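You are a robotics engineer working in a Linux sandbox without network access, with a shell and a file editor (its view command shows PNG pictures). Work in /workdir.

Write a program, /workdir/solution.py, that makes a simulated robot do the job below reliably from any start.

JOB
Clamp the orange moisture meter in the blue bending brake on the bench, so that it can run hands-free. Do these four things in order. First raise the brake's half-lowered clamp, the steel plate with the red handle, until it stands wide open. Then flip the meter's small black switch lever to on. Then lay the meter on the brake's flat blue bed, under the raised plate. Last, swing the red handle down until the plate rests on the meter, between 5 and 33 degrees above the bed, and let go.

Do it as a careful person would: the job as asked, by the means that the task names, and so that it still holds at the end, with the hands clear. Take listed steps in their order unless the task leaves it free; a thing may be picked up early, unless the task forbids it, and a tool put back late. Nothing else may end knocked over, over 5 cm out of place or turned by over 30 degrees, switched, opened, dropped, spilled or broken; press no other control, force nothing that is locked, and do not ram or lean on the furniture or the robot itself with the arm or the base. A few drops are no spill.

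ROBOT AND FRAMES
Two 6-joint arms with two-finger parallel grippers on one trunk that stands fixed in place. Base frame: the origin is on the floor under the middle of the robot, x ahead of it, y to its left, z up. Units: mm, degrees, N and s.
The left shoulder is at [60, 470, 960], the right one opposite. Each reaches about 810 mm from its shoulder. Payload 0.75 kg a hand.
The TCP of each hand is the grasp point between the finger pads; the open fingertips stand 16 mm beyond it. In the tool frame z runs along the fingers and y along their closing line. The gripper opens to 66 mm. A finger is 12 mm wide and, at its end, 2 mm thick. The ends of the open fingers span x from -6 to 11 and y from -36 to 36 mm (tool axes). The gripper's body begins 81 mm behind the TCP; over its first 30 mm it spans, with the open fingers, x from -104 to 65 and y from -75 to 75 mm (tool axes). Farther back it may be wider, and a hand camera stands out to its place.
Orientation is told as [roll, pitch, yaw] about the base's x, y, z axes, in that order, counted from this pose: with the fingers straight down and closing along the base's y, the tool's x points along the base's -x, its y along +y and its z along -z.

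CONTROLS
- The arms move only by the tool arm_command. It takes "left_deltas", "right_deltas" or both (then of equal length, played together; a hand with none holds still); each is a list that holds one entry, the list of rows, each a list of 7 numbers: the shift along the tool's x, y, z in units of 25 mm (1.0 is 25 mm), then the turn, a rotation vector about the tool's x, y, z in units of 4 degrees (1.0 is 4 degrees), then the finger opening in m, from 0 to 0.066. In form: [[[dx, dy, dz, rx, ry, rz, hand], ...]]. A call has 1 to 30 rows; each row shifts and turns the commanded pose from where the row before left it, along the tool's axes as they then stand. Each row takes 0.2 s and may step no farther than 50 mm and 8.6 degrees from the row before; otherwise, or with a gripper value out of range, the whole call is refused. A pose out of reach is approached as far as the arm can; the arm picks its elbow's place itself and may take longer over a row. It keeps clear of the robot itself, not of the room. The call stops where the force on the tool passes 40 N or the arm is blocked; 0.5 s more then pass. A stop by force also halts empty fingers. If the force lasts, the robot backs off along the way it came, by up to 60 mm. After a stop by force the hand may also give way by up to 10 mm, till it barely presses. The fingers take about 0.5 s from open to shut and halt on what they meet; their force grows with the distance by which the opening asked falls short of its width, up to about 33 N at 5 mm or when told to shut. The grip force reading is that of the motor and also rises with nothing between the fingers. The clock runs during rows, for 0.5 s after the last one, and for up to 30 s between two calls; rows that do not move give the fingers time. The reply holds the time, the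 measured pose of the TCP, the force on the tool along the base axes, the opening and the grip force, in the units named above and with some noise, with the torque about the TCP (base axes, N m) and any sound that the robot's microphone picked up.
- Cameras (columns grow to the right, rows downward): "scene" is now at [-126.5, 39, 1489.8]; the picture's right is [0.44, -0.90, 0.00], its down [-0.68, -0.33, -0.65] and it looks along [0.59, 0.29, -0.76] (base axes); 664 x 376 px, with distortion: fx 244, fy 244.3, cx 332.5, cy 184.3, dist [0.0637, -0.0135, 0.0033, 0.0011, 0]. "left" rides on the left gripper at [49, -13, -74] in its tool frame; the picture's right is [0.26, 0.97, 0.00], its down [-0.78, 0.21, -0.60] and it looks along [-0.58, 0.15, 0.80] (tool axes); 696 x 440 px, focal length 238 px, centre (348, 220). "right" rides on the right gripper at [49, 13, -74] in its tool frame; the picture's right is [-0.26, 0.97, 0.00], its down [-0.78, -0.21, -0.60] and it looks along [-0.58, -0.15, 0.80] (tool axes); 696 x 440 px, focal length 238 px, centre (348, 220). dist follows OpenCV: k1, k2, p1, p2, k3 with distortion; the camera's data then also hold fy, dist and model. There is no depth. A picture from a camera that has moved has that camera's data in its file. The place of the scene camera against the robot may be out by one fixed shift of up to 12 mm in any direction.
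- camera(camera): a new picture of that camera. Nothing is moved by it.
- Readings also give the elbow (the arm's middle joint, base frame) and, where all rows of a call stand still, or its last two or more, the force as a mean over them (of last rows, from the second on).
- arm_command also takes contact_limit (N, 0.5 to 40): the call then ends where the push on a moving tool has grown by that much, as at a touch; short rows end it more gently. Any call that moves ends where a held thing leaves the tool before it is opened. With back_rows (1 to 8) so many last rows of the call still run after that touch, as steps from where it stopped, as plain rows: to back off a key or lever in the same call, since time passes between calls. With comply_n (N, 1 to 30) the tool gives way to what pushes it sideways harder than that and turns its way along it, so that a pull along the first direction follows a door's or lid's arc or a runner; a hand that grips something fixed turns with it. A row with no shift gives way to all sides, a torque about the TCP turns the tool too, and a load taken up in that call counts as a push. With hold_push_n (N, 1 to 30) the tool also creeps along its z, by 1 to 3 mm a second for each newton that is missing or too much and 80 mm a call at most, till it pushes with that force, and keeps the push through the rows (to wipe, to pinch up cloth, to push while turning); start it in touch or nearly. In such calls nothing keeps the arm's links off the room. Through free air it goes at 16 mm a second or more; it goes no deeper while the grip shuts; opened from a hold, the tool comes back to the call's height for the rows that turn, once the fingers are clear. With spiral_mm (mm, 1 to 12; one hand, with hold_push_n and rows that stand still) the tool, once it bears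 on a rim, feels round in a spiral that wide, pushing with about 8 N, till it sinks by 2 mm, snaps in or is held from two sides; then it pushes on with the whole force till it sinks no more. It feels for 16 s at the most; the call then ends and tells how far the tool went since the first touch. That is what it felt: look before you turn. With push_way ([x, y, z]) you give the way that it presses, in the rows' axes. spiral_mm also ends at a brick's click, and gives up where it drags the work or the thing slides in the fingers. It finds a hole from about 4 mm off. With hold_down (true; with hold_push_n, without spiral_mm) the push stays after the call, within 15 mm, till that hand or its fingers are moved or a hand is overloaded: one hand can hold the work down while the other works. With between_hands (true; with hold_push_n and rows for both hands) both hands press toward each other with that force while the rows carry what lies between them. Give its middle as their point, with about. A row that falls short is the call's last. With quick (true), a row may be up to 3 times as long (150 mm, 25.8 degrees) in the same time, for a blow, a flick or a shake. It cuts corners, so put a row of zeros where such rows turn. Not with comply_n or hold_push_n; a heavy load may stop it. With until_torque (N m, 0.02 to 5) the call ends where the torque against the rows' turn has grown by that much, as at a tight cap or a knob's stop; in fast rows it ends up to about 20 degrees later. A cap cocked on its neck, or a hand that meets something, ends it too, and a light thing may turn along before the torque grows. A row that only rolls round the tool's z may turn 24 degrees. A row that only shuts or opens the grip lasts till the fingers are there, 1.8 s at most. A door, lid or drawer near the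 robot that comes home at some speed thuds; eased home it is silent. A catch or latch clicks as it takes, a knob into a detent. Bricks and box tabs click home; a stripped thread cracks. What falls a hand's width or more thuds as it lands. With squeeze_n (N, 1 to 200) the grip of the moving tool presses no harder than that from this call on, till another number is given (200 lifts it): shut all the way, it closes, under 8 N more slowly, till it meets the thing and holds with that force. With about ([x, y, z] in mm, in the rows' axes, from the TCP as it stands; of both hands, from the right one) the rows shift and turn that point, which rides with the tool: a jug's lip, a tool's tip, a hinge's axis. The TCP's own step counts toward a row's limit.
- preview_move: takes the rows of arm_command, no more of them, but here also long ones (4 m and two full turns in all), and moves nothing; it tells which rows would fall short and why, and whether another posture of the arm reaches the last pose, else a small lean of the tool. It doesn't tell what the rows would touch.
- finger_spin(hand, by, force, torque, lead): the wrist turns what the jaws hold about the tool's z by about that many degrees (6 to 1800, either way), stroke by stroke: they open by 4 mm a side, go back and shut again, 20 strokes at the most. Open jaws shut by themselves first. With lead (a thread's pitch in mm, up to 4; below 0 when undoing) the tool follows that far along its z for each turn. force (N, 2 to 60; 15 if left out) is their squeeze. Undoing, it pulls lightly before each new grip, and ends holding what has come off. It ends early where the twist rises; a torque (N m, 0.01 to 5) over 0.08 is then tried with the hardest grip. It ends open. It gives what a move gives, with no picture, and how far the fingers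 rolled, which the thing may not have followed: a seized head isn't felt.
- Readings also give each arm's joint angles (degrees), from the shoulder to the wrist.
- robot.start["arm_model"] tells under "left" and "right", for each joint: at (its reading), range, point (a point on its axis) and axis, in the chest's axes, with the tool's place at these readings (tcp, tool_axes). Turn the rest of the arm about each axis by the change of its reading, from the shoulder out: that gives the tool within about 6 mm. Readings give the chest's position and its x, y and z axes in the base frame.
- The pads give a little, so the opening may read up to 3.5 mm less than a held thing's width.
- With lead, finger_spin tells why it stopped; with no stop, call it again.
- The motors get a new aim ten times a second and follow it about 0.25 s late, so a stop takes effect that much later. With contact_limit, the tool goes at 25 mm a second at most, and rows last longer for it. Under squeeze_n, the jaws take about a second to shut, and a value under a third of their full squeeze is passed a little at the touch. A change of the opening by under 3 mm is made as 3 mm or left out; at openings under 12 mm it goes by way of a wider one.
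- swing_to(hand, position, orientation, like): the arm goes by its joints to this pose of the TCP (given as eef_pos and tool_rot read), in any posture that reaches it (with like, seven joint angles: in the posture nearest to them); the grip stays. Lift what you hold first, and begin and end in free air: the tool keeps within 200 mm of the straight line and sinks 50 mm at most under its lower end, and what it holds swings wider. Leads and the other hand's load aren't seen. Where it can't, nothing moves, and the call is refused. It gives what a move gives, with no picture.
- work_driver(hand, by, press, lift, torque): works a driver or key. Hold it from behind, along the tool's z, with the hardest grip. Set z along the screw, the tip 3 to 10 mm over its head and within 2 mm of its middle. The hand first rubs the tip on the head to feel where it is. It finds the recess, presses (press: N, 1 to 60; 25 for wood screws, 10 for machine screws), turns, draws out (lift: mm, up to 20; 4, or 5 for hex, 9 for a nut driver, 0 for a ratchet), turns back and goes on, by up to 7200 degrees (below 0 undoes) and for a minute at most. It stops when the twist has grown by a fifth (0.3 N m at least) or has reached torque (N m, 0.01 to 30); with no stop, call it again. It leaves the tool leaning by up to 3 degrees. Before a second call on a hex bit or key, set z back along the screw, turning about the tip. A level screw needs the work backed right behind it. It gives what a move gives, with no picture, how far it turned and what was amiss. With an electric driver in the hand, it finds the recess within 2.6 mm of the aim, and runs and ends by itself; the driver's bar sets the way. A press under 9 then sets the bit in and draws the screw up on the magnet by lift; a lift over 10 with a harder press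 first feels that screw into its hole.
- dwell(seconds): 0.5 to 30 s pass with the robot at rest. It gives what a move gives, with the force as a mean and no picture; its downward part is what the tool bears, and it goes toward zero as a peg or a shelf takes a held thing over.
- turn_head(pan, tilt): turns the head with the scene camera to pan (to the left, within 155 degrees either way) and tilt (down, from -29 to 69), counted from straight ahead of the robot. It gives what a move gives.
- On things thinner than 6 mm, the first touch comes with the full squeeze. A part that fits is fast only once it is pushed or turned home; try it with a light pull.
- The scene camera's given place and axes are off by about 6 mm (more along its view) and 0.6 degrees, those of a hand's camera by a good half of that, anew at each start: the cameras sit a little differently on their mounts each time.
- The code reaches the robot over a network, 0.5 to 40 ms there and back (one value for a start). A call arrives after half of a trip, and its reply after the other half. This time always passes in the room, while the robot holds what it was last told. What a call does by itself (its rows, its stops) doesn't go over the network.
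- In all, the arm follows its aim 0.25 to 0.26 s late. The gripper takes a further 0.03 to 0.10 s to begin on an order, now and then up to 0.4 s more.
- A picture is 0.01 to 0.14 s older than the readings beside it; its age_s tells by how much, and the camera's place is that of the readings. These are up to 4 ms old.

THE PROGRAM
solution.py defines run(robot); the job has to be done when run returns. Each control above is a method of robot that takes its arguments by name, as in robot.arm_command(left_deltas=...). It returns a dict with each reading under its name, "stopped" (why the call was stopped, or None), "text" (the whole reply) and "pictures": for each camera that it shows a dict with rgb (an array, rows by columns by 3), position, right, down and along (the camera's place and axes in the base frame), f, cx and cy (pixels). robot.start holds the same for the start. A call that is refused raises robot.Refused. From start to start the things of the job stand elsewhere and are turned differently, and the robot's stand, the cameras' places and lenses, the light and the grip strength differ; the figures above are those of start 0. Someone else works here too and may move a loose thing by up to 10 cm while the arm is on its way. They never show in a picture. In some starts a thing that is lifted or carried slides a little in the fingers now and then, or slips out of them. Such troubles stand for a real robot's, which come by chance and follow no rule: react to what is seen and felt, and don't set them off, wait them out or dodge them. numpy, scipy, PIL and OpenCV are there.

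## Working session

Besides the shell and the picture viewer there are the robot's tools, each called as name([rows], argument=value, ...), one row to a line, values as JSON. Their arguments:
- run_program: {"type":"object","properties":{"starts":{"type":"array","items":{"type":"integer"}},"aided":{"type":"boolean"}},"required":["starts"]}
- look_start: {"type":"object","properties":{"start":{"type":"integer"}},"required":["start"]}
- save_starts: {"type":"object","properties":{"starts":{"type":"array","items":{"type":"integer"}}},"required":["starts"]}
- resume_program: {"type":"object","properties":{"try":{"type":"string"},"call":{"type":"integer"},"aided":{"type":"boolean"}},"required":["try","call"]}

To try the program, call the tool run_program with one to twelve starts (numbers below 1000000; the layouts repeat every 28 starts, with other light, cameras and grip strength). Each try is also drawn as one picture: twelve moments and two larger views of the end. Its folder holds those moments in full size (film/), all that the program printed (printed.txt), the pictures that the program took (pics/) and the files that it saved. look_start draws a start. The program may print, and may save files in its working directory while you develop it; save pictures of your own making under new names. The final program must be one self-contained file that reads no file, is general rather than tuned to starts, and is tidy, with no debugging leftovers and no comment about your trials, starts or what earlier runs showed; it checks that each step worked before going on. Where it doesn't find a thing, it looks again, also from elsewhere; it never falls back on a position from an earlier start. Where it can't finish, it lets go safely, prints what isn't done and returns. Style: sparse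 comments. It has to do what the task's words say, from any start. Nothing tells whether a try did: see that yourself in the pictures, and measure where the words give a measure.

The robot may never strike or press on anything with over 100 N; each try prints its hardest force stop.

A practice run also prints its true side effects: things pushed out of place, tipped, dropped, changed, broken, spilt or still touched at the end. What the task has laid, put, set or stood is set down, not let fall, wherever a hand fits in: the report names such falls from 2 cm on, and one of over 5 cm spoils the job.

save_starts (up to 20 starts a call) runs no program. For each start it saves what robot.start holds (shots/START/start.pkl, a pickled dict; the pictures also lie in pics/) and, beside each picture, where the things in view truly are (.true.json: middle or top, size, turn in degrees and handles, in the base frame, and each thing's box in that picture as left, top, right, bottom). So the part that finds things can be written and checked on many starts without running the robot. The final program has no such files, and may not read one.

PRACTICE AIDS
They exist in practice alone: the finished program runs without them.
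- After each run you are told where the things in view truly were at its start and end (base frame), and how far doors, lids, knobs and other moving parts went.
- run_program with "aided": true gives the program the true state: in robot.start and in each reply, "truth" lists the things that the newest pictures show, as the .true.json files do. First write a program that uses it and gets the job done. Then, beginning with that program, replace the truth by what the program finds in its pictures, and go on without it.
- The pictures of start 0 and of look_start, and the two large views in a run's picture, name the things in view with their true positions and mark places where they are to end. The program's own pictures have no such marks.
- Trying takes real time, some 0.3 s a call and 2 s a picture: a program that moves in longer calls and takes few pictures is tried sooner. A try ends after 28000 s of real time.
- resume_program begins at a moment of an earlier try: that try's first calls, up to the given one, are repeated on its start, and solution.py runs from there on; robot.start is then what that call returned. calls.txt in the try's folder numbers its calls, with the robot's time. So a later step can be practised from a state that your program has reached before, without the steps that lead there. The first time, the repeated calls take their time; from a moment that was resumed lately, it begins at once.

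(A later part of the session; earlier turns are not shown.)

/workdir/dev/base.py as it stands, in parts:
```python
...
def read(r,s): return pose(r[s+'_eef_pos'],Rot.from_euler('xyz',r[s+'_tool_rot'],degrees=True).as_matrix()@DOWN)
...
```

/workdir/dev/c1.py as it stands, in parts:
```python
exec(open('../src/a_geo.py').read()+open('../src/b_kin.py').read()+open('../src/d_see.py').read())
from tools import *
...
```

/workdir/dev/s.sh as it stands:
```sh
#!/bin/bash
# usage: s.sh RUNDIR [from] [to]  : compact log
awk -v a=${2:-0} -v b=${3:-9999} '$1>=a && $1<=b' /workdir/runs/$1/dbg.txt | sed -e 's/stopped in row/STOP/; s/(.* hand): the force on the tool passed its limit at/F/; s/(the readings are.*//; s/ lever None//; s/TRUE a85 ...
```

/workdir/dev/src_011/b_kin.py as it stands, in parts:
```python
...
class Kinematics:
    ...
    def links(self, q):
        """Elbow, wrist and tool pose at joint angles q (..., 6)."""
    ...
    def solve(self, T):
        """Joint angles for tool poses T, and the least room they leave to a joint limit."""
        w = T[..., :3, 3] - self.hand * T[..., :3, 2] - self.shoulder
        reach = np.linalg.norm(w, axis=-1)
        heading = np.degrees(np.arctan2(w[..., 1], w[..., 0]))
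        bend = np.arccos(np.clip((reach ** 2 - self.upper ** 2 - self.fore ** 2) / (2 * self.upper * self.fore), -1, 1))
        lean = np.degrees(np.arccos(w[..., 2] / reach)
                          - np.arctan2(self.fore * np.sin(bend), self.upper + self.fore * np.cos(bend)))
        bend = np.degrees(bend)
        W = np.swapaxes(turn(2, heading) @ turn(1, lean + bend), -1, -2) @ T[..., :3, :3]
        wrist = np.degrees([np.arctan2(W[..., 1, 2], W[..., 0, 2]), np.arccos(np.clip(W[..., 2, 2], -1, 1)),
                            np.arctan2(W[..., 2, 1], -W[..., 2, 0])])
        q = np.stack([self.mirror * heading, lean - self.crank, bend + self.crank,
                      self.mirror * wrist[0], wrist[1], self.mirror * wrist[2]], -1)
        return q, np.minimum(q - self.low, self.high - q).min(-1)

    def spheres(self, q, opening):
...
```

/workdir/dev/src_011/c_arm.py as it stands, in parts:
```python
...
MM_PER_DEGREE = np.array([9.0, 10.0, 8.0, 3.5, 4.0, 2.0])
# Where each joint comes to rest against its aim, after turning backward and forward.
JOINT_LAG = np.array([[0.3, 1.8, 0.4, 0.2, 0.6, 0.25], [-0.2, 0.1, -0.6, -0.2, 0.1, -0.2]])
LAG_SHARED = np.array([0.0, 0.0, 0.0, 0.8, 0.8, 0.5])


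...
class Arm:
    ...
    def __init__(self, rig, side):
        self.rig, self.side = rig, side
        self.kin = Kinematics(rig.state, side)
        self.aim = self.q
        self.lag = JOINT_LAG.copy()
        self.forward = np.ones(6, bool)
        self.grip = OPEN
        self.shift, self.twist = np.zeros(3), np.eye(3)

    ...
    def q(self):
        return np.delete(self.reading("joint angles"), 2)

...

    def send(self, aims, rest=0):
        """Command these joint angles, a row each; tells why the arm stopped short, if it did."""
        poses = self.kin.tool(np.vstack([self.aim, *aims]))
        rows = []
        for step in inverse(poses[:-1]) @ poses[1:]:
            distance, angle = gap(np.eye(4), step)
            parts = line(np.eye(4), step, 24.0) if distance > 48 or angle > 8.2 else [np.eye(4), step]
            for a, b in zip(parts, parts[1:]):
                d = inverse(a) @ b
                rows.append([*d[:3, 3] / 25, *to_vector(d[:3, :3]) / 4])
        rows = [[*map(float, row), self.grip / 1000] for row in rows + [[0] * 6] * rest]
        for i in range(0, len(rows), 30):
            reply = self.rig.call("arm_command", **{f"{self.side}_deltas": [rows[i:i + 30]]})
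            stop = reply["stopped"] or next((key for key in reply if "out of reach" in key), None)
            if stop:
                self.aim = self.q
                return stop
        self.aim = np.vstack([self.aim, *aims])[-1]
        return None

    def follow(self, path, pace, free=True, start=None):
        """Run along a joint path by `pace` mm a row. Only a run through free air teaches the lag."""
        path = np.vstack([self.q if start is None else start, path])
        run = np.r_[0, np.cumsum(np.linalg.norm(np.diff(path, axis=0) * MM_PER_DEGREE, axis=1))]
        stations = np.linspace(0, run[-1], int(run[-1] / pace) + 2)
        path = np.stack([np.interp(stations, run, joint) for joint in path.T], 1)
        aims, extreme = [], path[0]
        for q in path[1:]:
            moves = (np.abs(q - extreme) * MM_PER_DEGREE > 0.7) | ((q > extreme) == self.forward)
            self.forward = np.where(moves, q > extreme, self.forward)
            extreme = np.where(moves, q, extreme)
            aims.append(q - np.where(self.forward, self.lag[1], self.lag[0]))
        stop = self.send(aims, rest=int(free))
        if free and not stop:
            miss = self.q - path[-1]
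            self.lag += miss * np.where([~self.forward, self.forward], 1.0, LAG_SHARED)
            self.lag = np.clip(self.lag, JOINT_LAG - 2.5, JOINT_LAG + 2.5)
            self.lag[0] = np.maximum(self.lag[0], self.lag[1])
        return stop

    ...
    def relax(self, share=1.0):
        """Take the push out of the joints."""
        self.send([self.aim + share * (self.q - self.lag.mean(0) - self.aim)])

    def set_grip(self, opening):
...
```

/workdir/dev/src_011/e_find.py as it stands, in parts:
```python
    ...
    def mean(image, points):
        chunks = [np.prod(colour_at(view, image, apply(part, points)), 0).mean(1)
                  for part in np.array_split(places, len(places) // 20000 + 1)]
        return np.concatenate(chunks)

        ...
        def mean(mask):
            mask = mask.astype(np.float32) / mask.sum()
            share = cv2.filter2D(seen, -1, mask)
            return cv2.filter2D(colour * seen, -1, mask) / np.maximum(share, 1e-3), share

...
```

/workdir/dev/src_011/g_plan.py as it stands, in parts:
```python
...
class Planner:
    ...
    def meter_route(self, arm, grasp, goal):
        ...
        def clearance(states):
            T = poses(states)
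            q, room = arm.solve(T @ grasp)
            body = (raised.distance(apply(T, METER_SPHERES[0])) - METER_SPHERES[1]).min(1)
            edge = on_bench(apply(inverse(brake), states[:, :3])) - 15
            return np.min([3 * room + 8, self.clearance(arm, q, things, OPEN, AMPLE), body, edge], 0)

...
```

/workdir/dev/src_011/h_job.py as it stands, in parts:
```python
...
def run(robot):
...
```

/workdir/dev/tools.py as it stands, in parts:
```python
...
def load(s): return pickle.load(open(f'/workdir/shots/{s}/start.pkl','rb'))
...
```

```bash
cd /workdir && dev/s.sh 011_start42 76 92; echo; dev/s.sh 011_start42 260 274; echo; dev/s.sh 011_start42 301 358 | cut -c1-200
```

```text
76 LOOK l held [ 0.3 0.5 -0.4 -0.1 0.3 -0.1] be 58/0.95 br 93/0.72 me 97/0.69 di 89/0.87 a85.3 (-224.1,-146.6,0.6|-0.8) tcp [-0.1 37. 20. ] t-20 off TRUE (-223.1,-145.5,0.0|-1.0) tilt0 sw-25
77 l n 1 t 132.5 at [342.5 175.7 881.4] F [-3 5 12] o 55.5 
78 r n 27 t 138.5 at [363.9 12.1 967.1] F [-14 -14 -1] o 65.9 
79 LOOK r [ 1.5 1.7 1.4 0.2 0.3 -0.4] be 101/0.83 br 339/0.70 me 74/0.71 di 35/0.85 a85.3 (-224.2,-146.2,0.0|-0.7) tcp [ 24.5 -125.3 107.9] t46 off TRUE (-223.1,-146.5,0.0|-1.0) tilt0 sw-25
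80 r n 7 t 140.6 at [354.6 48.3 930.6] F [-13 -16 2] o 65.9 
81 LOOK r [ 0.6 -1. -0.8 0.2 0.6 -0.1] be 104/0.85 br 224/0.63 me 86/0.68 di 48/0.78 a85.3 (-223.9,-147.1,0.0|-0.9) tcp [ 14.1 -90.9 69.1] t46 off TRUE (-223.1,-146.5,0.0|-1.0) tilt0 sw-25
81 == stroke right g-14 t46 c+1
82 r n 5 t 142.8 at [355.7 49.4 931.3] F [-13 -14 0] o 0.0 
83 r n 5 t 144.3 at [346.1 66.4 913.5] F [-13 -16 2] o 0.0 
84 r n 26 t 149.4 at [356.9 88. 901.9] F [5 5 0] o 0.0 STOP 23 F 40 N (the readin stopped in row 23 (right hand)=the force on the tool passed its limit at 40 N 
85 r n 9 t 151.7 at [369.3 53.2 906.1] F [16 19 -5] o 0.0 
86 r n 8 t 153.8 at [380.5 14.3 942.8] F [16 16 -5] o 0.0 
87 r n 5 t 156.2 at [380.5 14.2 942.8] F [0 0 0] o 65.9 
88 r n 27 t 162.1 at [ 192.7 -413.5 1155.7] F [6 6 9] o 65.9 
89 LOOK l held [ 1.5 -0.3 1. -0.5 0.6 0.4] be 57/0.95 br 97/0.71 me 98/0.68 di 91/0.87 a85.3 (-216.9,-143.2,1.9|1.1) tcp [-0.1 36.9 19.8] t-20 off TRUE (-217.9,-142.5,0.0|1.0) tilt0 sw-24
89 == let_go
90 l n 1 t 163.0 at [352.2 183.5 882.6] F [-7 2 -8] o 55.5 
91 l n 5 t 164.7 at [353.6 184. 883.2] F [-3 1 -6] o 65.9 
92 l n 6 t 166.4 at [360.5 197.6 911.4] F [ -2 0 -10] o 65.9 

260 l n 1 t 435.7 at [356.3 188.9 888.2] F [ 9 -5 6] o 55.5 
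261 r n 29 t 442.0 at [302.1 64.9 972.4] F [ -4 -18 1] o 65.9 
262 LOOK r [ 0.6 1.9 -1.6 -2.5 1.2 -0.3] be 106/0.79 br 247/0.64 me 68/0.48 di 29/0.63 a85.3 (-208.1,-133.3,0.0|0.9) tcp [-57. -84.3 110.2] t21 off TRUE (-208.9,-132.5,0.0|1.0) tilt0 sw-24
263 r n 6 t 444.0 at [327. 77.6 932.1] F [ -5 -17 2] o 65.9 
264 r n 2 t 444.9 at [330.7 75.5 931.3] F [ -6 -16 1] o 65.9 
265 LOOK r [-1.9 -3.8 -2.5 1.4 -1.3 0.4] be 94/0.83 br 250/0.62 me 77/0.49 di 41/0.79 a85.3 (-208.7,-133.9,0.0|2.5) tcp [-32.4 -78.5 68.2] t23 off TRUE (-208.9,-132.5,0.0|1.0) tilt0 sw-24
265 == stroke right g-7 t23 c+1
266 r n 5 t 447.2 at [329.3 72. 928.9] F [ -3 -10 3] o 0.0 
267 r n 9 t 449.5 at [349.1 86.8 914.7] F [ -8 -19 3] o 0.0 
268 r n 27 t 455.4 at [348.4 120. 915.3] F [ -8 -30 3] o 0.0 heard=click
269 r n 11 t 458.2 at [347.1 87.2 900.7] F [ 6 22 -3] o 0.0 
270 r n 10 t 460.7 at [311. 64.9 932.4] F [ 7 21 -5] o 0.0 
271 r n 5 t 462.6 at [310.9 64. 932.3] F [ 5 16 -5] o 65.8 
272 r n 29 t 468.9 at [ 191.9 -415.2 1150.8] F [6 5 9] o 65.8 
273 LOOK l held [ 0.3 -0.3 0. -0.1 0.2 0. ] be 54/0.95 br 117/0.73 me 99/0.68 di 95/0.82 a85.3 (-208.3,-131.0,0.9|1.8) tcp [-0.2 35.7 26.6] t-11 ON TRUE (-208.8,-130.5,0.0|2.0) tilt0 sw25
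273 == let_go
274 l n 1 t 469.9 at [356.8 190.7 888.3] F [ 6 -5 -6] o 55.5 

301 LOOK r [1.4 1. 1. 0.3 0.5 0. ] be 104/0.90 br 177/0.59 me 103/0.74 di 58/0.93 a85.3 (-214.1,-162.4,0.0|1.1) tcp [ -4.1 -88.6 75. ] t44 ON TRUE (-212.9,-161.5,0.0|1.0) tilt0 sw25
301 == carry left g-36 t20 c+1 (-185.0,-225.0,0.0|-60.0)
301 == take left g-36 t20 c+1
302 r n 26 t 520.1 at [ 195.3 -415.1 1157.9] F [6 5 9] o 65.9 
303 l n 30 t 526.7 at [ 350. 112. 1041.2] F [-13 19 -7] o 65.9 
304 l n 7 t 528.6 at [360.6 60.2 953.2] F [-16 27 -5] o 65.9 
305 LOOK l [-2.9 -0.9 -1.8 -1.9 -3.2 -0.3] be 72/0.82 br 284/0.58 me 102/0.82 di 36/0.90 a85.3 (-213.8,-162.4,0.0|1.1) tcp [ 3.8 -63.8 90.7] t18 TRUE (-212.9,-161.5,0.0|1.0) tilt0 sw25
306 l n 6 t 530.6 at [373.9 73.6 935.4] F [ 16 -23 5] o 65.9 
307 l n 8 t 532.8 at [359. 74.9 914.9] F [ 15 -22 2] o 65.9 
308 l n 3 t 533.9 at [358.6 75.2 913.6] F [ 16 -23 1] o 65.9 
309 l n 3 t 535.0 at [358.7 74.9 915.6] F [ 16 -23 1] o 65.9 
310 LOOK l [-0.1 0.2 0.5 0.2 0.2 -0.2] be 70/0.83 br 242/0.53 me 119/0.83 di 47/0.93 a85.3 (-213.7,-162.0,0.0|0.8) tcp [ 5.3 -48.4 55.3] t19 TRUE (-212.9,-161.5,0.0|1.0) tilt0 sw25
311 l n 3 t 536.4 at [358.5 75. 916.2] F [ 8 -11 -1] o 65.9 
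312 l n 3 t 537.5 at [359.1 75.9 916. ] F [ 16 -26 2] o 65.9 
313 l n 3 t 538.6 at [359.3 75.3 916.8] F [ 13 -19 -1] o 65.9 
314 l n 4 t 539.9 at [360.1 67. 946.3] F [-17 27 -7] o 65.9 
315 l n 7 t 541.9 at [357.4 74.5 913.4] F [ 6 -10 5] o 65.9 
316 l n 3 t 543.0 at [357.7 73.6 915.4] F [ 15 -24 2] o 65.9 
317 l n 3 t 544.1 at [357.6 73.9 916.1] F [ 8 -12 -2] o 65.9 
318 LOOK l [ 0.2 -0.1 -0.3 0. 0.1 0. ] be 68/0.83 br 237/0.52 me 118/0.83 di 47/0.89 a85.3 (-213.5,-162.2,0.0|0.7) tcp [ 4.4 -49.6 55.2] t19 TRUE (-212.9,-161.5,0.0|1.0) tilt0 sw25
319 l n 3 t 545.5 at [357.5 74.4 917.1] F [ 18 -27 2] o 65.9 
320 l n 3 t 546.6 at [357.4 75.5 917.2] F [ 3 -5 5] o 65.9 
321 l n 3 t 547.7 at [358.3 75.8 917.6] F [-4 7 2] o 65.9 
322 l n 4 t 549.0 at [359.7 68.4 935.8] F [-18 27 -6] o 65.9 
323 l n 7 t 551.0 at [357.6 75.9 914.7] F [ 18 -27 1] o 65.9 
324 l n 2 t 551.9 at [357.5 75.8 914.7] F [-3 2 0] o 65.9 
325 l n 2 t 552.8 at [357.4 75.9 914.6] F [ 5 -8 3] o 65.9 
326 LOOK l [ 0.2 -0.1 -0. -0. 0. 0. ] be 67/0.83 br 239/0.53 me 121/0.82 di 47/0.92 a85.3 (-213.6,-162.2,0.0|0.8) tcp [ 4.1 -47.5 53.8] t19 ON TRUE (-212.9,-161.5,0.0|1.0) tilt0 sw25
327 l n 2 t 554.0 at [357. 76.5 913.5] F [-12 18 -3] o 65.9 
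328 l n 2 t 554.9 at [358.6 76.9 913.4] F [ 4 -6 4] o 65.9 
329 l n 2 t 555.8 at [358.6 76.9 913.3] F [-6 9 1] o 65.9 
330 l n 5 t 557.3 at [359.7 69.3 934. ] F [-18 27 -6] o 65.9 
331 l n 7 t 559.2 at [357.1 75.1 913.8] F [ 17 -28 1] o 65.9 
332 l n 2 t 560.2 at [356.5 76.2 912. ] F [-7 10 -1] o 65.9 
333 l n 2 t 561.1 at [356.5 76.3 911.9] F [-2 3 2] o 65.9 
334 LOOK l [-0.3 0.3 -0.1 -0.1 0.1 -0.1] be 69/0.84 br 224/0.54 me 122/0.80 di 48/0.91 a85.3 (-213.6,-162.0,0.0|0.7) tcp [ 2.9 -47. 51.1] t19 ON TRUE (-212.9,-161.5,0.0|1.0) tilt0 sw25
335 l n 9 t 563.6 at [359.9 82.5 907. ] F [ 14 -23 14] o 65.8 
336 l n 9 t 566.0 at [359.5 68.8 933.3] F [-17 27 -6] o 65.9 
337 l n 6 t 567.7 at [356.2 76.1 911.8] F [ 18 -27 1] o 65.9 
338 l n 2 t 568.6 at [356.3 75.6 911.6] F [ 18 -26 1] o 65.9 
339 l n 2 t 569.5 at [354.8 77.3 907.3] F [ 9 -13 4] o 65.9 
340 LOOK l [-0.1 -0.2 0. 0.1 -0.3 0.2] be 67/0.85 br 214/0.52 me 122/0.80 di 46/0.91 a85.3 (-214.4,-160.4,0.0|0.7) tcp [ 2.1 -47.9 46.6] t20 TRUE (-213.9,-160.5,0.0|1.0) tilt0 sw25
341 l n 9 t 572.1 at [356.6 90.4 885.7] F [ 16 -26 -1] o 65.9 
342 l n 3 t 573.2 at [355.8 90.4 885.3] F [-2 5 0] o 65.9 
343 l n 2 t 574.1 at [355.8 90.3 885. ] F [ 4 -6 6] o 65.9 
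344 l n 2 t 575.1 at [356.7 90.5 883.4] F [ 1 -1 5] o 65.9 
345 l n 5 t 576.8 at [356.6 90.7 883. ] F [ 2 -2 8] o 55.5 
346 LOOK l held [-0.1 0.1 -0.6 0. 0.1 -0.3] be 60/0.80 br 169/0.63 me 103/0.58 di 51/0.76 a85.3 (-210.9,-159.4,0.3|2.7) tcp [ -0.7 -35.3 21.5] t20 TRUE (-210.7,-159.5,0.0|3.0) tilt0 sw25
347 l n 8 t 579.1 at [346.8 65.2 897.8] F [-15 26 -4] o 55.5 
348 LOOK l held [-0.4 -1. -1.2 -0.7 0.3 0.3] be 55/0.89 br 124/0.56 me 101/0.68 di 51/0.71 a85.3 (-217.1,-186.1,14.4|-4.0) tcp [ -0.6 -35.2 21.5] t19 TRUE (-216.5,-184.5,15.0|-4.0) tilt0 sw25
349 l n 19 t 583.7 at [333.5 9.1 905.5] F [-15 31 -6] o 55.5 
350 LOOK l held [-0.5 -0.8 0.4 0.7 -1.1 0.1] be 67/0.76 br 0/0.00 me 101/0.77 di 51/0.72 a85.3 (-223.6,-243.0,23.8|-14.7) tcp [ -0.5 -35.4 21.5] t20 TRUE (-222.7,-241.3,24.0|-15.0) tilt0 sw25
350 !! carry Trouble("the left arm can't reach")
350 == set_down (-223.6,-243.0,0.0|-14.7)
351 l n 6 t 584.8 at [339.1 4.1 928.9] F [-9 17 -3] o 55.5 left hand out of reach, approached as far as the arm can=row 1 (row 1: the arm is stretched; short by 13.0 mm and 2.0 degrees)
352 LOOK l held [-0.2 -0.5 0.2 0. -0. 0.2] be 84/0.71 br 0/0.00 me 103/0.74 di 51/0.72 a85.3 (-217.8,-248.5,45.9|-13.7) tcp [ -0.6 -35.4 21.5] t20 TRUE (-216.6,-246.3,42.0|-14.0) tilt3 sw25
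353 l n 18 t 589.1 at [314.1 -7.4 881.9] F [-15 33 -5] o 55.5 
354 LOOK l held [ 0.5 0.2 -0.1 -0. 0.1 -0. ] be 52/0.73 br 0/0.00 me 100/0.77 di 51/0.74 a85.3 (-241.9,-259.0,-0.3|-15.9) tcp [ -0.4 -34.9 21.7] t18 TRUE (-240.8,-257.2,0.0|-16.0) tilt0 sw25
354 == let_go
355 l n 1 t 590.0 at [295.7 -20. 881.1] F [ 11 -23 6] o 55.5 
356 l n 5 t 591.9 at [293.4 -20.9 878.9] F [ 11 -24 3] o 65.9 
356 !! let_go Trouble("the left arm can't reach")
356 !! set_down Trouble("the left arm can't reach")
357 l n 30 t 598.5 at [ 103.1 274.9 1169.7] F [ 6 -10 8] o 65.9 
358 l n 10 t 601.0 at [ 184.6 390.8 1138.3] F [ 4 -5 12] o 65.9 
358 == find_meter
```

```bash
cd /workdir && for r in 010_start13 010_start22 010_start26 010_start6 010_start7 010_start9 011_start32 011_start33 011_start38 011_start39 011_start40; do echo "#### $r"; dev/s.sh $r | grep -A7 -B1 '== stroke' | cut -c1-220; done; python3 - <<'E'
import pickle
L=pickle.load(open('/workdir/runs/011_start42/log.pkl','rb'))
print(L[83][2]['text'])
for t in L[81][2]['truth'] if 'truth' in L[81][2] else []: print(t)
for t in L[80][2].get('truth',[]): print(t)
E
```

```text
#### 010_start13
80 LOOK r [ 0.2 -0.3 -2. 0.1 0.2 -0.2] be 63/0.78 br 272/0.61 me 72/0.68 di 36/0.90 a85.5 (-182.4,-222.6,0.0|75.8) tcp [-29.8 -74.5 67.7] t22 off TRUE (-181.7,-222.7,0.0|75.0) tilt0 sw-25
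80 == stroke right g-7 t23 c+1
81 r n 5 t 129.0 at [511.2 -39.7 925.4] F [-8 -5 3] o 0.0 
82 r n 5 t 130.6 at [508.9 -20. 915.8] F [-17 -12 2] o 0.0 
83 r n 27 t 136.5 at [487.3 -23.8 901.4] F [26 6 0] o 0.0 
84 r n 3 t 137.7 at [486.5 -24.5 901.6] F [28 6 2] o 0.0 
85 r n 3 t 138.8 at [485.7 -24.9 901.4] F [31 8 0] o 0.0 
86 r n 3 t 140.0 at [484.6 -25.6 901.6] F [33 8 0] o 0.0 
87 r n 3 t 141.1 at [483.5 -26.3 901.8] F [33 6 1] o 0.0 
#### 010_start22
77 LOOK l [-4.9 -5.3 1.6 1.3 -1.2 1.2] be 83/0.70 br 206/0.72 me 92/0.72 di 48/0.92 a85.0 (-196.8,-221.3,0.0|-138.4) tcp [ 14.9 -84.5 78. ] t37 off TRUE (-197.3,-220.1,0.0|-139.0) tilt0 sw-25
77 == stroke left g-12 t37 c+1
78 l n 5 t 162.9 at [307.3 24.3 937. ] F [-1 4 3] o 0.0 
79 l n 6 t 164.6 at [325.6 20.9 915.9] F [-6 12 2] o 0.0 
80 l n 21 t 169.4 at [348.6 -4.5 915.3] F [-13 23 3] o 0.0 heard=click
81 l n 9 t 171.7 at [327.5 20. 904.2] F [ 6 -15 -2] o 0.0 
82 l n 9 t 174.1 at [295.5 36.9 951.3] F [ 7 -14 -4] o 0.0 
83 l n 5 t 177.0 at [294.5 37.8 950.2] F [-1 4 -2] o 66.0 
84 l n 30 t 183.6 at [ 162.3 289.6 1127.3] F [ 5 -8 6] o 66.0 
#### 010_start26
43 LOOK r [-0.4 0.5 -1.1 -0.1 -0.1 -0.2] be 105/0.89 br 246/0.58 me 90/0.75 di 41/0.89 a85.0 (-215.9,-123.5,0.0|-5.0) tcp [ -0.7 -89.9 69.3] t50 off TRUE (-214.6,-122.5,0.0|-5.0) tilt0 sw-25
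43 == stroke right g-15 t50 c+1
44 r n 5 t 88.1 at [354.5 -26.9 928.7] F [-6 -4 2] o 0.0 
45 r n 6 t 89.8 at [355.2 -9.9 914. ] F [ -9 -10 3] o 0.0 
46 r n 19 t 94.2 at [369.2 15.4 901.2] F [-11 -27 0] o 0.0 
47 r n 3 t 95.3 at [366.4 23.8 906.5] F [-14 -27 1] o 0.0 heard=click
48 r n 9 t 97.6 at [363. -15.8 897.6] F [11 12 -4] o 0.0 
49 r n 10 t 100.1 at [351.9 -47.6 948.4] F [10 13 -4] o 0.0 
50 r n 5 t 102.0 at [350.2 -48.6 947.8] F [ 8 9 -3] o 65.7 
#### 010_start6
76 LOOK l [-3.2 -2.1 -0.8 0.1 0.4 -0.3] be 79/0.62 br 162/0.79 me 100/0.71 di 40/0.86 a85.7 (-195.4,-223.9,0.0|-134.7) tcp [ 13.1 -80.6 79.8] t28 off TRUE (-196.6,-224.4,0.0|-135.0) tilt0 sw-25
76 == stroke left g-10 t28 c+1
77 l n 5 t 153.2 at [303.1 50. 941.5] F [-2 4 1] o 0.0 
78 l n 5 t 154.7 at [317.4 49. 921.9] F [-2 0 5] o 0.0 
79 l n 20 t 159.2 at [339.7 28. 913.8] F [-16 25 0] o 0.0 
80 l n 3 t 160.3 at [342. 26.1 913.4] F [-16 26 0] o 0.0 
81 l n 3 t 161.4 at [346.6 20.8 916.3] F [-14 24 1] o 0.0 heard=click
82 l n 10 t 163.9 at [318.8 50.5 908.7] F [ 8 -16 -1] o 0.0 
83 l n 8 t 166.0 at [292.3 61.2 960.9] F [ 5 -12 -4] o 0.0 
#### 010_start7
99 LOOK r [ 1.3 1.2 2. -0.8 -0.2 0.2] be 69/0.86 br 15/0.45 me 90/0.67 di 43/0.84 a85.1 (-214.1,-224.2,0.0|0.4) tcp [ 1.1 -88.2 73.3] t49 off TRUE (-212.0,-225.5,0.0|0.0) tilt0 sw-25
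99 == stroke right g-15 t50 c+1
100 r n 5 t 175.7 at [397.1 -65.9 936. ] F [-10 -8 1] o 0.0 
101 r n 5 t 177.2 at [393.1 -50.3 917.8] F [-14 -11 2] o 0.0 
102 r n 2 t 178.1 at [394.8 -49.7 917.5] F [-13 -9 3] o 0.0 
103 r n 2 t 179.0 at [395.7 -49.7 918. ] F [-6 -5 4] o 0.0 
104 r n 15 t 182.5 at [401.6 -17.5 917.9] F [-11 -15 2] o 0.0 heard=click
105 r n 7 t 184.4 at [394.5 -50.8 905.5] F [14 12 -6] o 0.0 
106 r n 8 t 186.6 at [394.9 -91.5 949.1] F [14 11 -5] o 0.0 
#### 010_start9
71 LOOK r [ 1.8 0.7 0.9 0.2 -0.8 -0.2] be 92/0.82 br 219/0.59 me 76/0.55 di 38/0.79 a85.3 (-226.6,-147.0,0.0|0.1) tcp [-26.9 -75. 70.1] t22 off TRUE (-226.0,-146.5,0.0|0.0) tilt0 sw-25
71 == stroke right g-7 t23 c+1
72 r n 5 t 134.0 at [322.2 4.5 931.1] F [1 1 3] o 0.0 
73 r n 6 t 135.7 at [335. 14.5 915. ] F [ -5 -14 3] o 0.0 
74 r n 22 t 140.6 at [339.1 48.7 916.7] F [ -7 -23 5] o 0.0 heard=click
75 r n 9 t 143.0 at [338.5 15.4 903.2] F [ 3 15 -2] o 0.0 
76 r n 9 t 145.3 at [303.4 -6.8 942.1] F [ 4 16 -4] o 0.0 
77 r n 5 t 147.2 at [303.4 -7.3 942.2] F [ 5 13 -4] o 66.0 
78 r n 30 t 153.8 at [ 216.7 -427.6 1155.3] F [4 5 8] o 66.0 
#### 011_start32
116 LOOK r [-0.3 1. -0.1 -0.1 -0. -0.2] be 80/0.81 br 134/0.66 me 93/0.71 di 46/0.92 a85.4 (-198.6,-227.2,0.0|45.2) tcp [ -8.2 -84.9 77.4] t37 off TRUE (-197.4,-227.6,0.0|45.0) tilt0 sw-25
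116 == stroke right g-12 t37 c+1
117 r n 5 t 214.7 at [424.9 -61. 936.6] F [-7 -6 1] o 0.0 
118 r n 4 t 216.1 at [419. -49.2 918.8] F [2 1 5] o 0.0 
119 r n 2 t 217.0 at [417.3 -49. 915.6] F [-10 -8 0] o 0.0 
120 r n 9 t 219.3 at [408.9 -36.4 910.2] F [14 -5 1] o 0.0 
121 r n 1 t 220.0 at [408.8 -35.6 909.9] F [13 -8 2] o 0.0 
122 r n 1 t 220.7 at [408.6 -34.8 909.2] F [15 -6 1] o 0.0 
123 r n 1 t 221.5 at [408.9 -33.8 908.4] F [18 -5 1] o 0.0 
#### 011_start33
66 LOOK l [-2.2 -1.1 1.8 0.2 -0.9 -0.1] be 88/0.83 br 139/0.59 me 84/0.77 di 45/0.94 a85.1 (-225.4,-181.9,0.0|179.5) tcp [ 9.4 -78.8 82. ] t28 off TRUE (-225.0,-180.5,0.0|180.0) tilt0 sw-25
66 == stroke left g-10 t28 c+1
67 l n 5 t 122.5 at [333.4 121.5 942. ] F [-5 7 0] o 0.0 
68 l n 6 t 124.2 at [338.5 112.8 918.3] F [-8 8 1] o 0.0 
69 l n 16 t 128.0 at [341.9 83.3 916.4] F [-11 23 1] o 0.0 heard=click
70 l n 7 t 129.9 at [338.6 113.1 907.9] F [ 11 -11 0] o 0.0 
71 l n 8 t 132.1 at [328.2 139.1 956.7] F [ 9 -10 -2] o 0.0 
72 l n 5 t 134.4 at [328.1 139.2 956.6] F [0 0 2] o 66.0 
73 l n 30 t 141.1 at [ 173.2 211.7 1116.6] F [ 7 -8 5] o 66.0 
#### 011_start38
70 LOOK r [-0.2 -0. -0.7 -0. -0. 0.1] be 93/0.84 br 213/0.65 me 76/0.63 di 40/0.88 a84.9 (-226.0,-145.7,0.0|-1.0) tcp [-28.9 -75.4 70.1] t22 off TRUE (-226.1,-145.5,0.0|-1.0) tilt0 sw-25
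70 == stroke right g-7 t23 c+1
71 r n 5 t 131.3 at [325.7 12.1 931.3] F [ -3 -13 2] o 0.0 
72 r n 6 t 133.0 at [341.2 22.3 916.1] F [ -6 -13 4] o 0.0 
73 r n 21 t 137.8 at [345.5 54.6 914.8] F [ -6 -27 5] o 0.0 heard=click
74 r n 9 t 140.1 at [343.6 23.3 903. ] F [ 3 15 -3] o 0.0 
75 r n 9 t 142.4 at [306.5 1.2 934. ] F [ 6 14 -6] o 0.0 
76 r n 5 t 144.3 at [305.7 0.3 933.3] F [ 4 12 -5] o 65.9 
77 r n 30 t 150.8 at [ 197.6 -399.6 1158.1] F [4 3 7] o 65.9 
#### 011_start39
42 LOOK r [-2.2 -0.7 -1.5 0.2 -0.3 -0.6] be 90/0.70 br 251/0.58 me 82/0.67 di 43/0.81 a85.4 (-179.7,-219.2,0.0|64.9) tcp [-18.1 -77.7 75.9] t29 off TRUE (-179.1,-219.7,0.0|65.0) tilt1 sw-25
42 == stroke right g-10 t29 c+1
43 r n 5 t 88.5 at [443.4 -43.9 938.5] F [-6 -5 1] o 0.0 
44 r n 4 t 89.9 at [439.9 -31.5 919.2] F [-22 -18 -1] o 0.0 
45 r n 17 t 93.8 at [421. -28.1 905.8] F [13 -1 -1] o 0.0 
46 r n 2 t 94.7 at [419.3 -27.5 905.7] F [27 9 2] o 0.0 
47 r n 2 t 95.8 at [418.2 -27.7 905.8] F [32 13 2] o 0.0 
48 r n 2 t 96.7 at [417.4 -28.1 905.7] F [33 12 2] o 0.0 
49 r n 2 t 97.6 at [417. -28.1 905.7] F [34 9 1] o 0.0 
#### 011_start40
65 LOOK r [-0.9 -0.6 -1.1 -0.1 0. -0.3] be 78/0.83 br 15/0.61 me 64/0.66 di 25/0.81 a85.5 (-212.1,-226.0,0.0|1.0) tcp [ -1.3 -91.9 68. ] t50 off TRUE (-211.9,-226.5,0.0|1.0) tilt0 sw-25
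65 == stroke right g-15 t50 c+1
66 r n 5 t 127.1 at [ 371.3 -142.1 927. ] F [0 1 5] o 0.0 
67 r n 6 t 128.8 at [ 372.6 -123.5 913.3] F [-9 -7 2] o 0.0 
68 r n 15 t 132.4 at [381.1 -99.5 905.8] F [-11 -25 0] o 0.0 
69 r n 2 t 133.3 at [379.7 -91.8 909.3] F [ -8 -19 1] o 0.0 heard=click
70 r n 7 t 135.2 at [ 371.3 -125.5 902.2] F [10 10 -6] o 0.0 
71 r n 9 t 137.6 at [ 373.9 -167.3 939.4] F [11 8 -6] o 0.0 
72 r n 5 t 140.2 at [ 373.6 -167.5 939.3] F [-6 -2 -1] o 65.8 
time_s: 149.4
left_eef_pos: [352.4, 182.4, 878.5]
left_tool_rot: [-0.4, 19.7, 87.0]
left_force: [0.7, 2.1, 0.6]
left_wrist_torque: [-0.1, 0.15, 0.05]
left_opening: 55.5
left_grasp_force: 32.8
left_joint angles: [36.8, 12.5, 0.0, 112.9, 22.9, 45.3, 109.0]
left_elbow: [158.1, 395.9, 1240.0]
right_eef_pos: [357.8, 90.7, 897.4]
right_tool_rot: [-0.1, 46.7, -71.1]
right_force: [5.1, 5.1, 0.4]
right_wrist_torque: [-0.07, 0.23, 0.2]
right_opening: 0.0
right_grasp_force: 0.0
right_joint angles: [50.8, 46.8, 0.0, 60.1, 48.7, 55.5, 99.3]
right_elbow: [224.0, -269.0, 1122.0]
right joints allow a turn about the tool's z of: [70.0, -270.0]
chest position: [0.0, 0.1, 960.0]
chest axes: [[1.0, 0.0, 0.0], [0.0, 1.0, 0.0], [0.0, 0.0, 1.0]]
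head pan, tilt: [33.7, 50.0]
stops so far: 1, the hardest at 40 N
stopped in row 23 (right hand): the force on the tool passed its limit at 40 N (the readings are from after the stop); the commanded pose is now the measured one
{'name': 'flashing brake clamp', 'centre': [570.0, 284.0, 1066.0], 'handles': [[570.0, 336.0, 1071.0]], 'moves': 'turns', 'axis': [-1.0, 0.0, 0.0], 'pivot': [570.0, 285.0, 981.0], 'now': 85.0, 'shut_open': [0.0, 85.0]}
{'name': 'moisture meter power switch', 'centre': [346.0, 104.0, 904.0], 'handles': [[346.0, 100.0, 912.0]], 'moves': 'turns', 'axis': [-1.0, 0.01, 0.0], 'pivot': [346.0, 111.0, 890.0], 'now': -0.0, 'shut_open': [0.0, 50.0]}
{'name': 'moisture meter', 'centre': [347.0, 145.0, 874.0], 'size': [56.0, 143.0, 28.0], 'yaw': -1.0, 'tilt': 0, 'foot_top_z': [860.0, 888.0]}
{'name': 'flashing brake bed', 'top': [570.0, 155.0, 960.0], 'size': [180.0, 132.0], 'yaw': 0.0}
{'name': 'flashing brake apron lever', 'centre': [633.0, 106.0, 957.0], 'handles': [[740.0, 50.0, 962.0]], 'moves': 'turns', 'axis': [-1.0, 0.0, 0.0], 'pivot': [740.0, 150.0, 962.0], 'now': -0.0, 'shut_open': [0.0, 92.0]}
{'name': 'flashing brake clamp', 'centre': [570.0, 284.0, 1066.0], 'handles': [[570.0, 336.0, 1071.0]], 'moves': 'turns', 'axis': [-1.0, 0.0, 0.0], 'pivot': [570.0, 285.0, 981.0], 'now': 85.0, 'shut_open': [0.0, 85.0]}
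{'name': 'moisture meter power switch', 'centre': [346.0, 104.0, 904.0], 'handles': [[346.0, 100.0, 912.0]], 'moves': 'turns', 'axis': [-1.0, 0.01, 0.0], 'pivot': [346.0, 111.0, 890.0], 'now': -0.0, 'shut_open': [0.0, 50.0]}
{'name': 'moisture meter', 'centre': [347.0, 145.0, 874.0], 'size': [56.0, 143.0, 28.0], 'yaw': -1.0, 'tilt': 0, 'foot_top_z': [860.0, 888.0]}
{'name': 'flashing brake bed', 'top': [570.0, 155.0, 960.0], 'size': [180.0, 132.0], 'yaw': 0.0}
{'name': 'flashing brake apron lever', 'centre': [633.0, 106.0, 957.0], 'handles': [[740.0, 50.0, 962.0]], 'moves': 'turns', 'axis': [-1.0, 0.0, 0.0], 'pivot': [740.0, 150.0, 962.0], 'now': -0.0, 'shut_open': [0.0, 92.0]}
```

```bash
cd /workdir && python3 - <<'E'
import re
def sub(f,a,b):
    s=open(f).read();assert s.count(a)==1,(f,a,s.count(a));open(f,'w').write(s.replace(a,b))
K='src/b_kin.py';A='src/c_arm.py';P='src/g_plan.py';J='src/h_job.py'
sub(K,'''        """Joint angles for tool poses T, and the least room they leave to a joint limit."""''','''        """Joint angles for tool poses T, and the least room they leave to a joint limit or to full stretch."""''')
sub(K,'''        bend = np.arccos(np.clip((reach ** 2 - self.upper ** 2 - self.fore ** 2) / (2 * self.upper * self.fore), -1, 1))
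''','''        bend = np.arccos(np.clip((reach ** 2 - self.upper ** 2 - self.fore ** 2) / (2 * self.upper * self.fore), -1, 0.99))
''')
sub(K,'''        return q, np.minimum(q - self.low, self.high - q).min(-1)
''','''        room = np.minimum(q - self.low, self.high - q)
        room[..., 2] = np.minimum(self.high[2] - q[..., 2], 0.6 * (self.upper + self.fore - 1 - reach))
        return q, room.min(-1)
''')
sub(A,'''# Where each joint comes to rest against its aim, after turning backward and forward.
JOINT_LAG = np.array([[0.3, 1.8, 0.4, 0.2, 0.6, 0.25], [-0.2, 0.1, -0.6, -0.2, 0.1, -0.2]])
LAG_SHARED = np.array([0.0, 0.0, 0.0, 0.8, 0.8, 0.5])
''','''# Where each joint comes to rest against its aim, after turning backward and forward, and how that grows with reach.
JOINT_LAG = np.array([[0.18, 2.1, 0.55, -0.2, 0.35, 0.2], [-0.12, -0.1, -0.3, -0.55, -0.05, -0.15]])
LAG_PER_MM = np.array([[0, 0.45, -0.2, 0, 0, 0], [0, 0.14, -0.13, 0, 0, 0]]) / 100
LAG_SHARED = np.array([0.5, 0.3, 0.4, 0.8, 0.8, 0.8])
''')
sub(A,'''        self.lag = JOINT_LAG.copy()
''','''        self.learnt = np.zeros((2, 6))
''')
sub(A,'''    def send(self, aims, rest=0):''','''    def lag(self, q):
        reach = np.linalg.norm((self.kin.links(q)[1] - self.kin.shoulder)[:2])
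        lag = JOINT_LAG + LAG_PER_MM * (max(reach, 200) - 450) + self.learnt
        return np.maximum(lag[0], lag[1]), lag[1]

    def send(self, aims, rest=0):''')
sub(A,'''            if stop:
                self.aim = self.q
                return stop
''','''            if stop:
                for arm in self.rig.arms.values() if reply["stopped"] else [self]:
                    arm.aim = arm.q
                return stop
''')
sub(A,'''        path = np.vstack([self.q if start is None else start, path])
''','''        before = self.q
        path = np.vstack([before if start is None else start, path])
''')
sub(A,'''        aims, extreme = [], path[0]
''','''        self.learnt *= np.exp(-run[-1] / 600)
        aims, extreme = [], path[0]
''')
sub(A,'''            aims.append(q - np.where(self.forward, self.lag[1], self.lag[0]))
''','''            aims.append(q - np.where(~self.forward, *self.lag(q)))
''')
sub(A,'''            miss = self.q - path[-1]
            self.lag += miss * np.where([~self.forward, self.forward], 1.0, LAG_SHARED)
            self.lag = np.clip(self.lag, JOINT_LAG - 2.5, JOINT_LAG + 2.5)
            self.lag[0] = np.maximum(self.lag[0], self.lag[1])
''','''            share = np.where([~self.forward, self.forward], 1.0, LAG_SHARED * (np.abs(self.q - before) > 0.35))
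            self.learnt = np.clip(self.learnt + share * np.clip(self.q - path[-1], -1, 1), -1.5, 1.5)
''')
sub(A,'''        self.send([self.aim + share * (self.q - self.lag.mean(0) - self.aim)])
''','''        most, least = self.lag(self.q)
        slack = np.clip(self.q - self.aim, 0.8 * least + 0.2 * most, 0.2 * least + 0.8 * most)
        self.send([self.aim + share * (self.q - slack - self.aim)])
''')
sub(P,'''np.min([3 * room + 8, self''','''np.min([2.5 * room, self''')
E
python3 dev/build.py && cd dev && time python3 pl.py > pl_new.txt; cat pl_new.txt
```

```text
(570.0, 235.0) prep 1.383754014968872 146 best bed 11.136048484201583 lay 11.129749727230447 flip 14.117534847493214
0  (-145,-246,0|-66)  r g-2 t15 c-1 e18/18 n19>(-215,-225,0|0)  FLIP l g36 t0 c-1 e12  r g-10 t55 c+1 e14/14 n37>(-40,-146,100|-30) q3=47
(570.0, 185.0) prep 1.402827501296997 146 best bed 14.083720011720505 lay 14.083720011720505 flip 16.992282713614077
1  (-176,-231,0|-31)  r g-2 t15 c-1 e18/18 n13>(-215,-225,0|0)  FLIP l g36 t0 c-1 e12  r g-10 t44 c+1 e17/17 n37>(-40,-146,100|-25) q3=47
2  (-174,-231,0|160)  r g2 t-15 c+1 e18/18 n23>(-170,-245,0|90)  FLIP l g22 t-30 c-1 e11  l g10 t-30 c-1 e18/18 n11>(-200,-225,0|45)  r g-22 t50 c+1 e15/15 n45>(-50,-146,100|-25) q3=48
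3  (-196,-233,0|-91)  l g-10 t20 c+1 e18/16 n30>(-230,-145,0|0)  FLIP l g36 t-20 c-1 e16  r g-36 t44 c+1 e16/17 n32>(-60,-146,100|-25) q3=49
4  (-185,-252,0|-49)  r g-2 t15 c-1 e18/18 n12>(-215,-225,0|0)  FLIP l g36 t0 c-1 e12  r g-10 t55 c+1 e14/14 n37>(-40,-146,100|-30) q3=48
5  (-102,-224,0|177)  r g10 t-38 c-1 e18/18 n30>(-230,-165,0|-180)  FLIP r g36 t-40 c-1 e16  l g2 t-15 c+1 e17/16 n36>(-200,-225,0|45)  r g-22 t50 c+1 e15/15 n45>(-50,-146,100|-25) q3=48
6  (-155,-204,0|-105)  l g-36 t30 c+1 e18/17 n9>(-185,-225,0|-135)  FLIP r g22 t-40 c-1 e14  l g-36 t30 c+1 e17/18 n8>(-185,-225,0|-105)  r g-22 t50 c+1 e15/15 n41>(-50,-146,100|-55) q3=47
(620.0, 235.0) prep 1.092942476272583 146 best bed 8.100351573606627 lay 8.100351573606627 flip 11.006876106094321
7  (-204,-253,0|-74)  r g-2 t15 c-1 e18/18 n17>(-215,-225,0|0)  FLIP l g36 t0 c-1 e12  r g-22 t60 c+1 e12/11 n34>(-40,-146,100|-35) q3=43
8  (-147,-254,0|83)  FLIP l g22 t-30 c-1 e16  l g10 t-30 c-1 e18/18 n11>(-200,-225,0|45)  r g-22 t50 c+1 e15/15 n45>(-50,-146,100|-25) q3=48
9  (-192,-237,0|-9)  r g-22 t38 c+1 e18/18 n12>(-200,-225,0|45)  FLIP l g22 t-30 c-1 e18  r g-22 t50 c+1 e15/15 n45>(-50,-146,100|-25) q3=48
10  (-196,-227,0|-114)  l g-10 t20 c+1 e18/16 n34>(-230,-145,0|0)  FLIP l g36 t-20 c-1 e16  r g-36 t44 c+1 e16/17 n32>(-60,-146,100|-25) q3=49
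11  (-181,-217,0|64)  FLIP l g22 t-30 c-1 e17  l g10 t-30 c-1 e18/18 n6>(-200,-225,0|45)  r g-22 t50 c+1 e15/15 n45>(-50,-146,100|-25) q3=48
12  (-186,-229,0|-40)  r g-2 t15 c-1 e18/18 n14>(-215,-225,0|0)  FLIP l g36 t0 c-1 e12  r g-10 t44 c+1 e17/17 n37>(-40,-146,100|-25) q3=47
13  (-133,-214,0|76)  l g36 t-50 c-1 e8/15 n4>(-155,-205,0|75)  l g36 t-38 c-1 e18/18 n4>(-170,-225,0|75)  FLIP l g36 t-50 c-1 e11  l g-2 t-50 c-1 e8/14 n36>(-60,-146,100|60) q3=80
(570.0, 285.0) prep 1.4404730796813965 146 best bed 15.317155639273555 lay 15.317155639273555 flip 15.759428579374257
14  (-210,-178,0|-8)  r g-10 t38 c+1 e18/18 n6>(-230,-145,0|0)  FLIP l g36 t-20 c-1 e16  l g2 t30 c+1 e14/18 n46>(-60,-138,100|-60) q3=58
15  (-157,-233,0|113)  l g-2 t-30 c-1 e14/16 n16>(-200,-225,0|45)  FLIP l g22 t-30 c-1 e18  r g-22 t50 c+1 e15/15 n45>(-50,-146,100|-25) q3=48
16  (-153,-210,0|-102)  l g-36 t30 c+1 e18/17 n9>(-185,-225,0|-135)  FLIP r g22 t-40 c-1 e14  l g-36 t30 c+1 e17/18 n8>(-185,-225,0|-105)  r g-22 t50 c+1 e15/15 n41>(-50,-146,100|-55) q3=47
17  (-210,-170,0|11)  r g-36 t38 c+1 e18/18 n5>(-230,-145,0|0)  FLIP l g36 t-20 c-1 e16  r g-36 t44 c+1 e16/17 n32>(-60,-146,100|-25) q3=49
(620.0, 185.0) prep 1.198824167251587 146 best bed 11.49231348824356 lay 11.49231348824356 flip 13.537621917904309
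18  (-219,-240,0|-7)  r g-10 t38 c+1 e18/18 n11>(-230,-145,0|0)  FLIP l g36 t-20 c-1 e16  r g-36 t44 c+1 e16/17 n36>(-60,-146,100|-25) q3=48
19  (-158,-239,0|107)  l g10 t-30 c-1 e18/18 n15>(-200,-225,0|45)  FLIP l g22 t-30 c-1 e18  r g-22 t50 c+1 e15/15 n45>(-50,-146,100|-25) q3=48
20  (-126,-241,0|-52)  r g-14 t15 c-1 e18/18 n19>(-215,-225,0|0)  FLIP l g36 t0 c-1 e12  r g-10 t44 c+1 e17/17 n37>(-40,-146,100|-25) q3=47
21  (-193,-231,0|-19)  r g-10 t38 c+1 e18/18 n12>(-230,-145,0|0)  FLIP l g36 t-20 c-1 e16  l g2 t30 c+1 e14/18 n46>(-60,-138,100|-60) q3=58
22  (-132,-236,0|-58)  r g-10 t20 c+1 e18/17 n18>(-200,-225,0|-135)  FLIP r g36 t-40 c-1 e18  l g-10 t38 c+1 e18/18 n5>(-185,-225,0|-120)  r g-10 t44 c+1 e17/17 n47>(-40,-146,100|-60) q3=47
23  (-141,-228,0|-3)  r g-10 t38 c+1 e18/18 n26>(-230,-145,0|0)  FLIP l g36 t-20 c-1 e15  r g-22 t38 c+1 e18/18 n35>(-60,-146,100|-25) q3=51
24  (-150,-201,0|-75)  l g-10 t38 c+1 e18/18 n5>(-170,-225,0|-75)  r g-14 t15 c-1 e18/18 n20>(-215,-225,0|0)  FLIP l g36 t0 c-1 e12  r g-22 t60 c+1 e12/11 n34>(-40,-146,100|-35) q3=43
25  (-183,-235,0|-56)  r g-10 t20 c+1 e18/17 n17>(-200,-225,0|-135)  FLIP r g36 t-40 c-1 e18  l g-10 t38 c+1 e18/18 n5>(-185,-225,0|-120)  r g-10 t44 c+1 e17/17 n47>(-40,-146,100|-60) q3=47
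26  (-219,-122,0|-3)  FLIP l g36 t-10 c-1 e11  r g-36 t38 c+1 e18/18 n32>(-50,-146,100|-25) q3=54
27  (-160,-196,0|-110)  l g-36 t30 c+1 e18/18 n8>(-185,-225,0|-135)  FLIP r g36 t-40 c-1 e18  l g-36 t30 c+1 e18/18 n8>(-170,-225,0|-105)  r g-10 t44 c+1 e17/17 n39>(-40,-146,100|-60) q3=47
real	0m18.449s
user	0m21.561s
sys	0m1.069s
```

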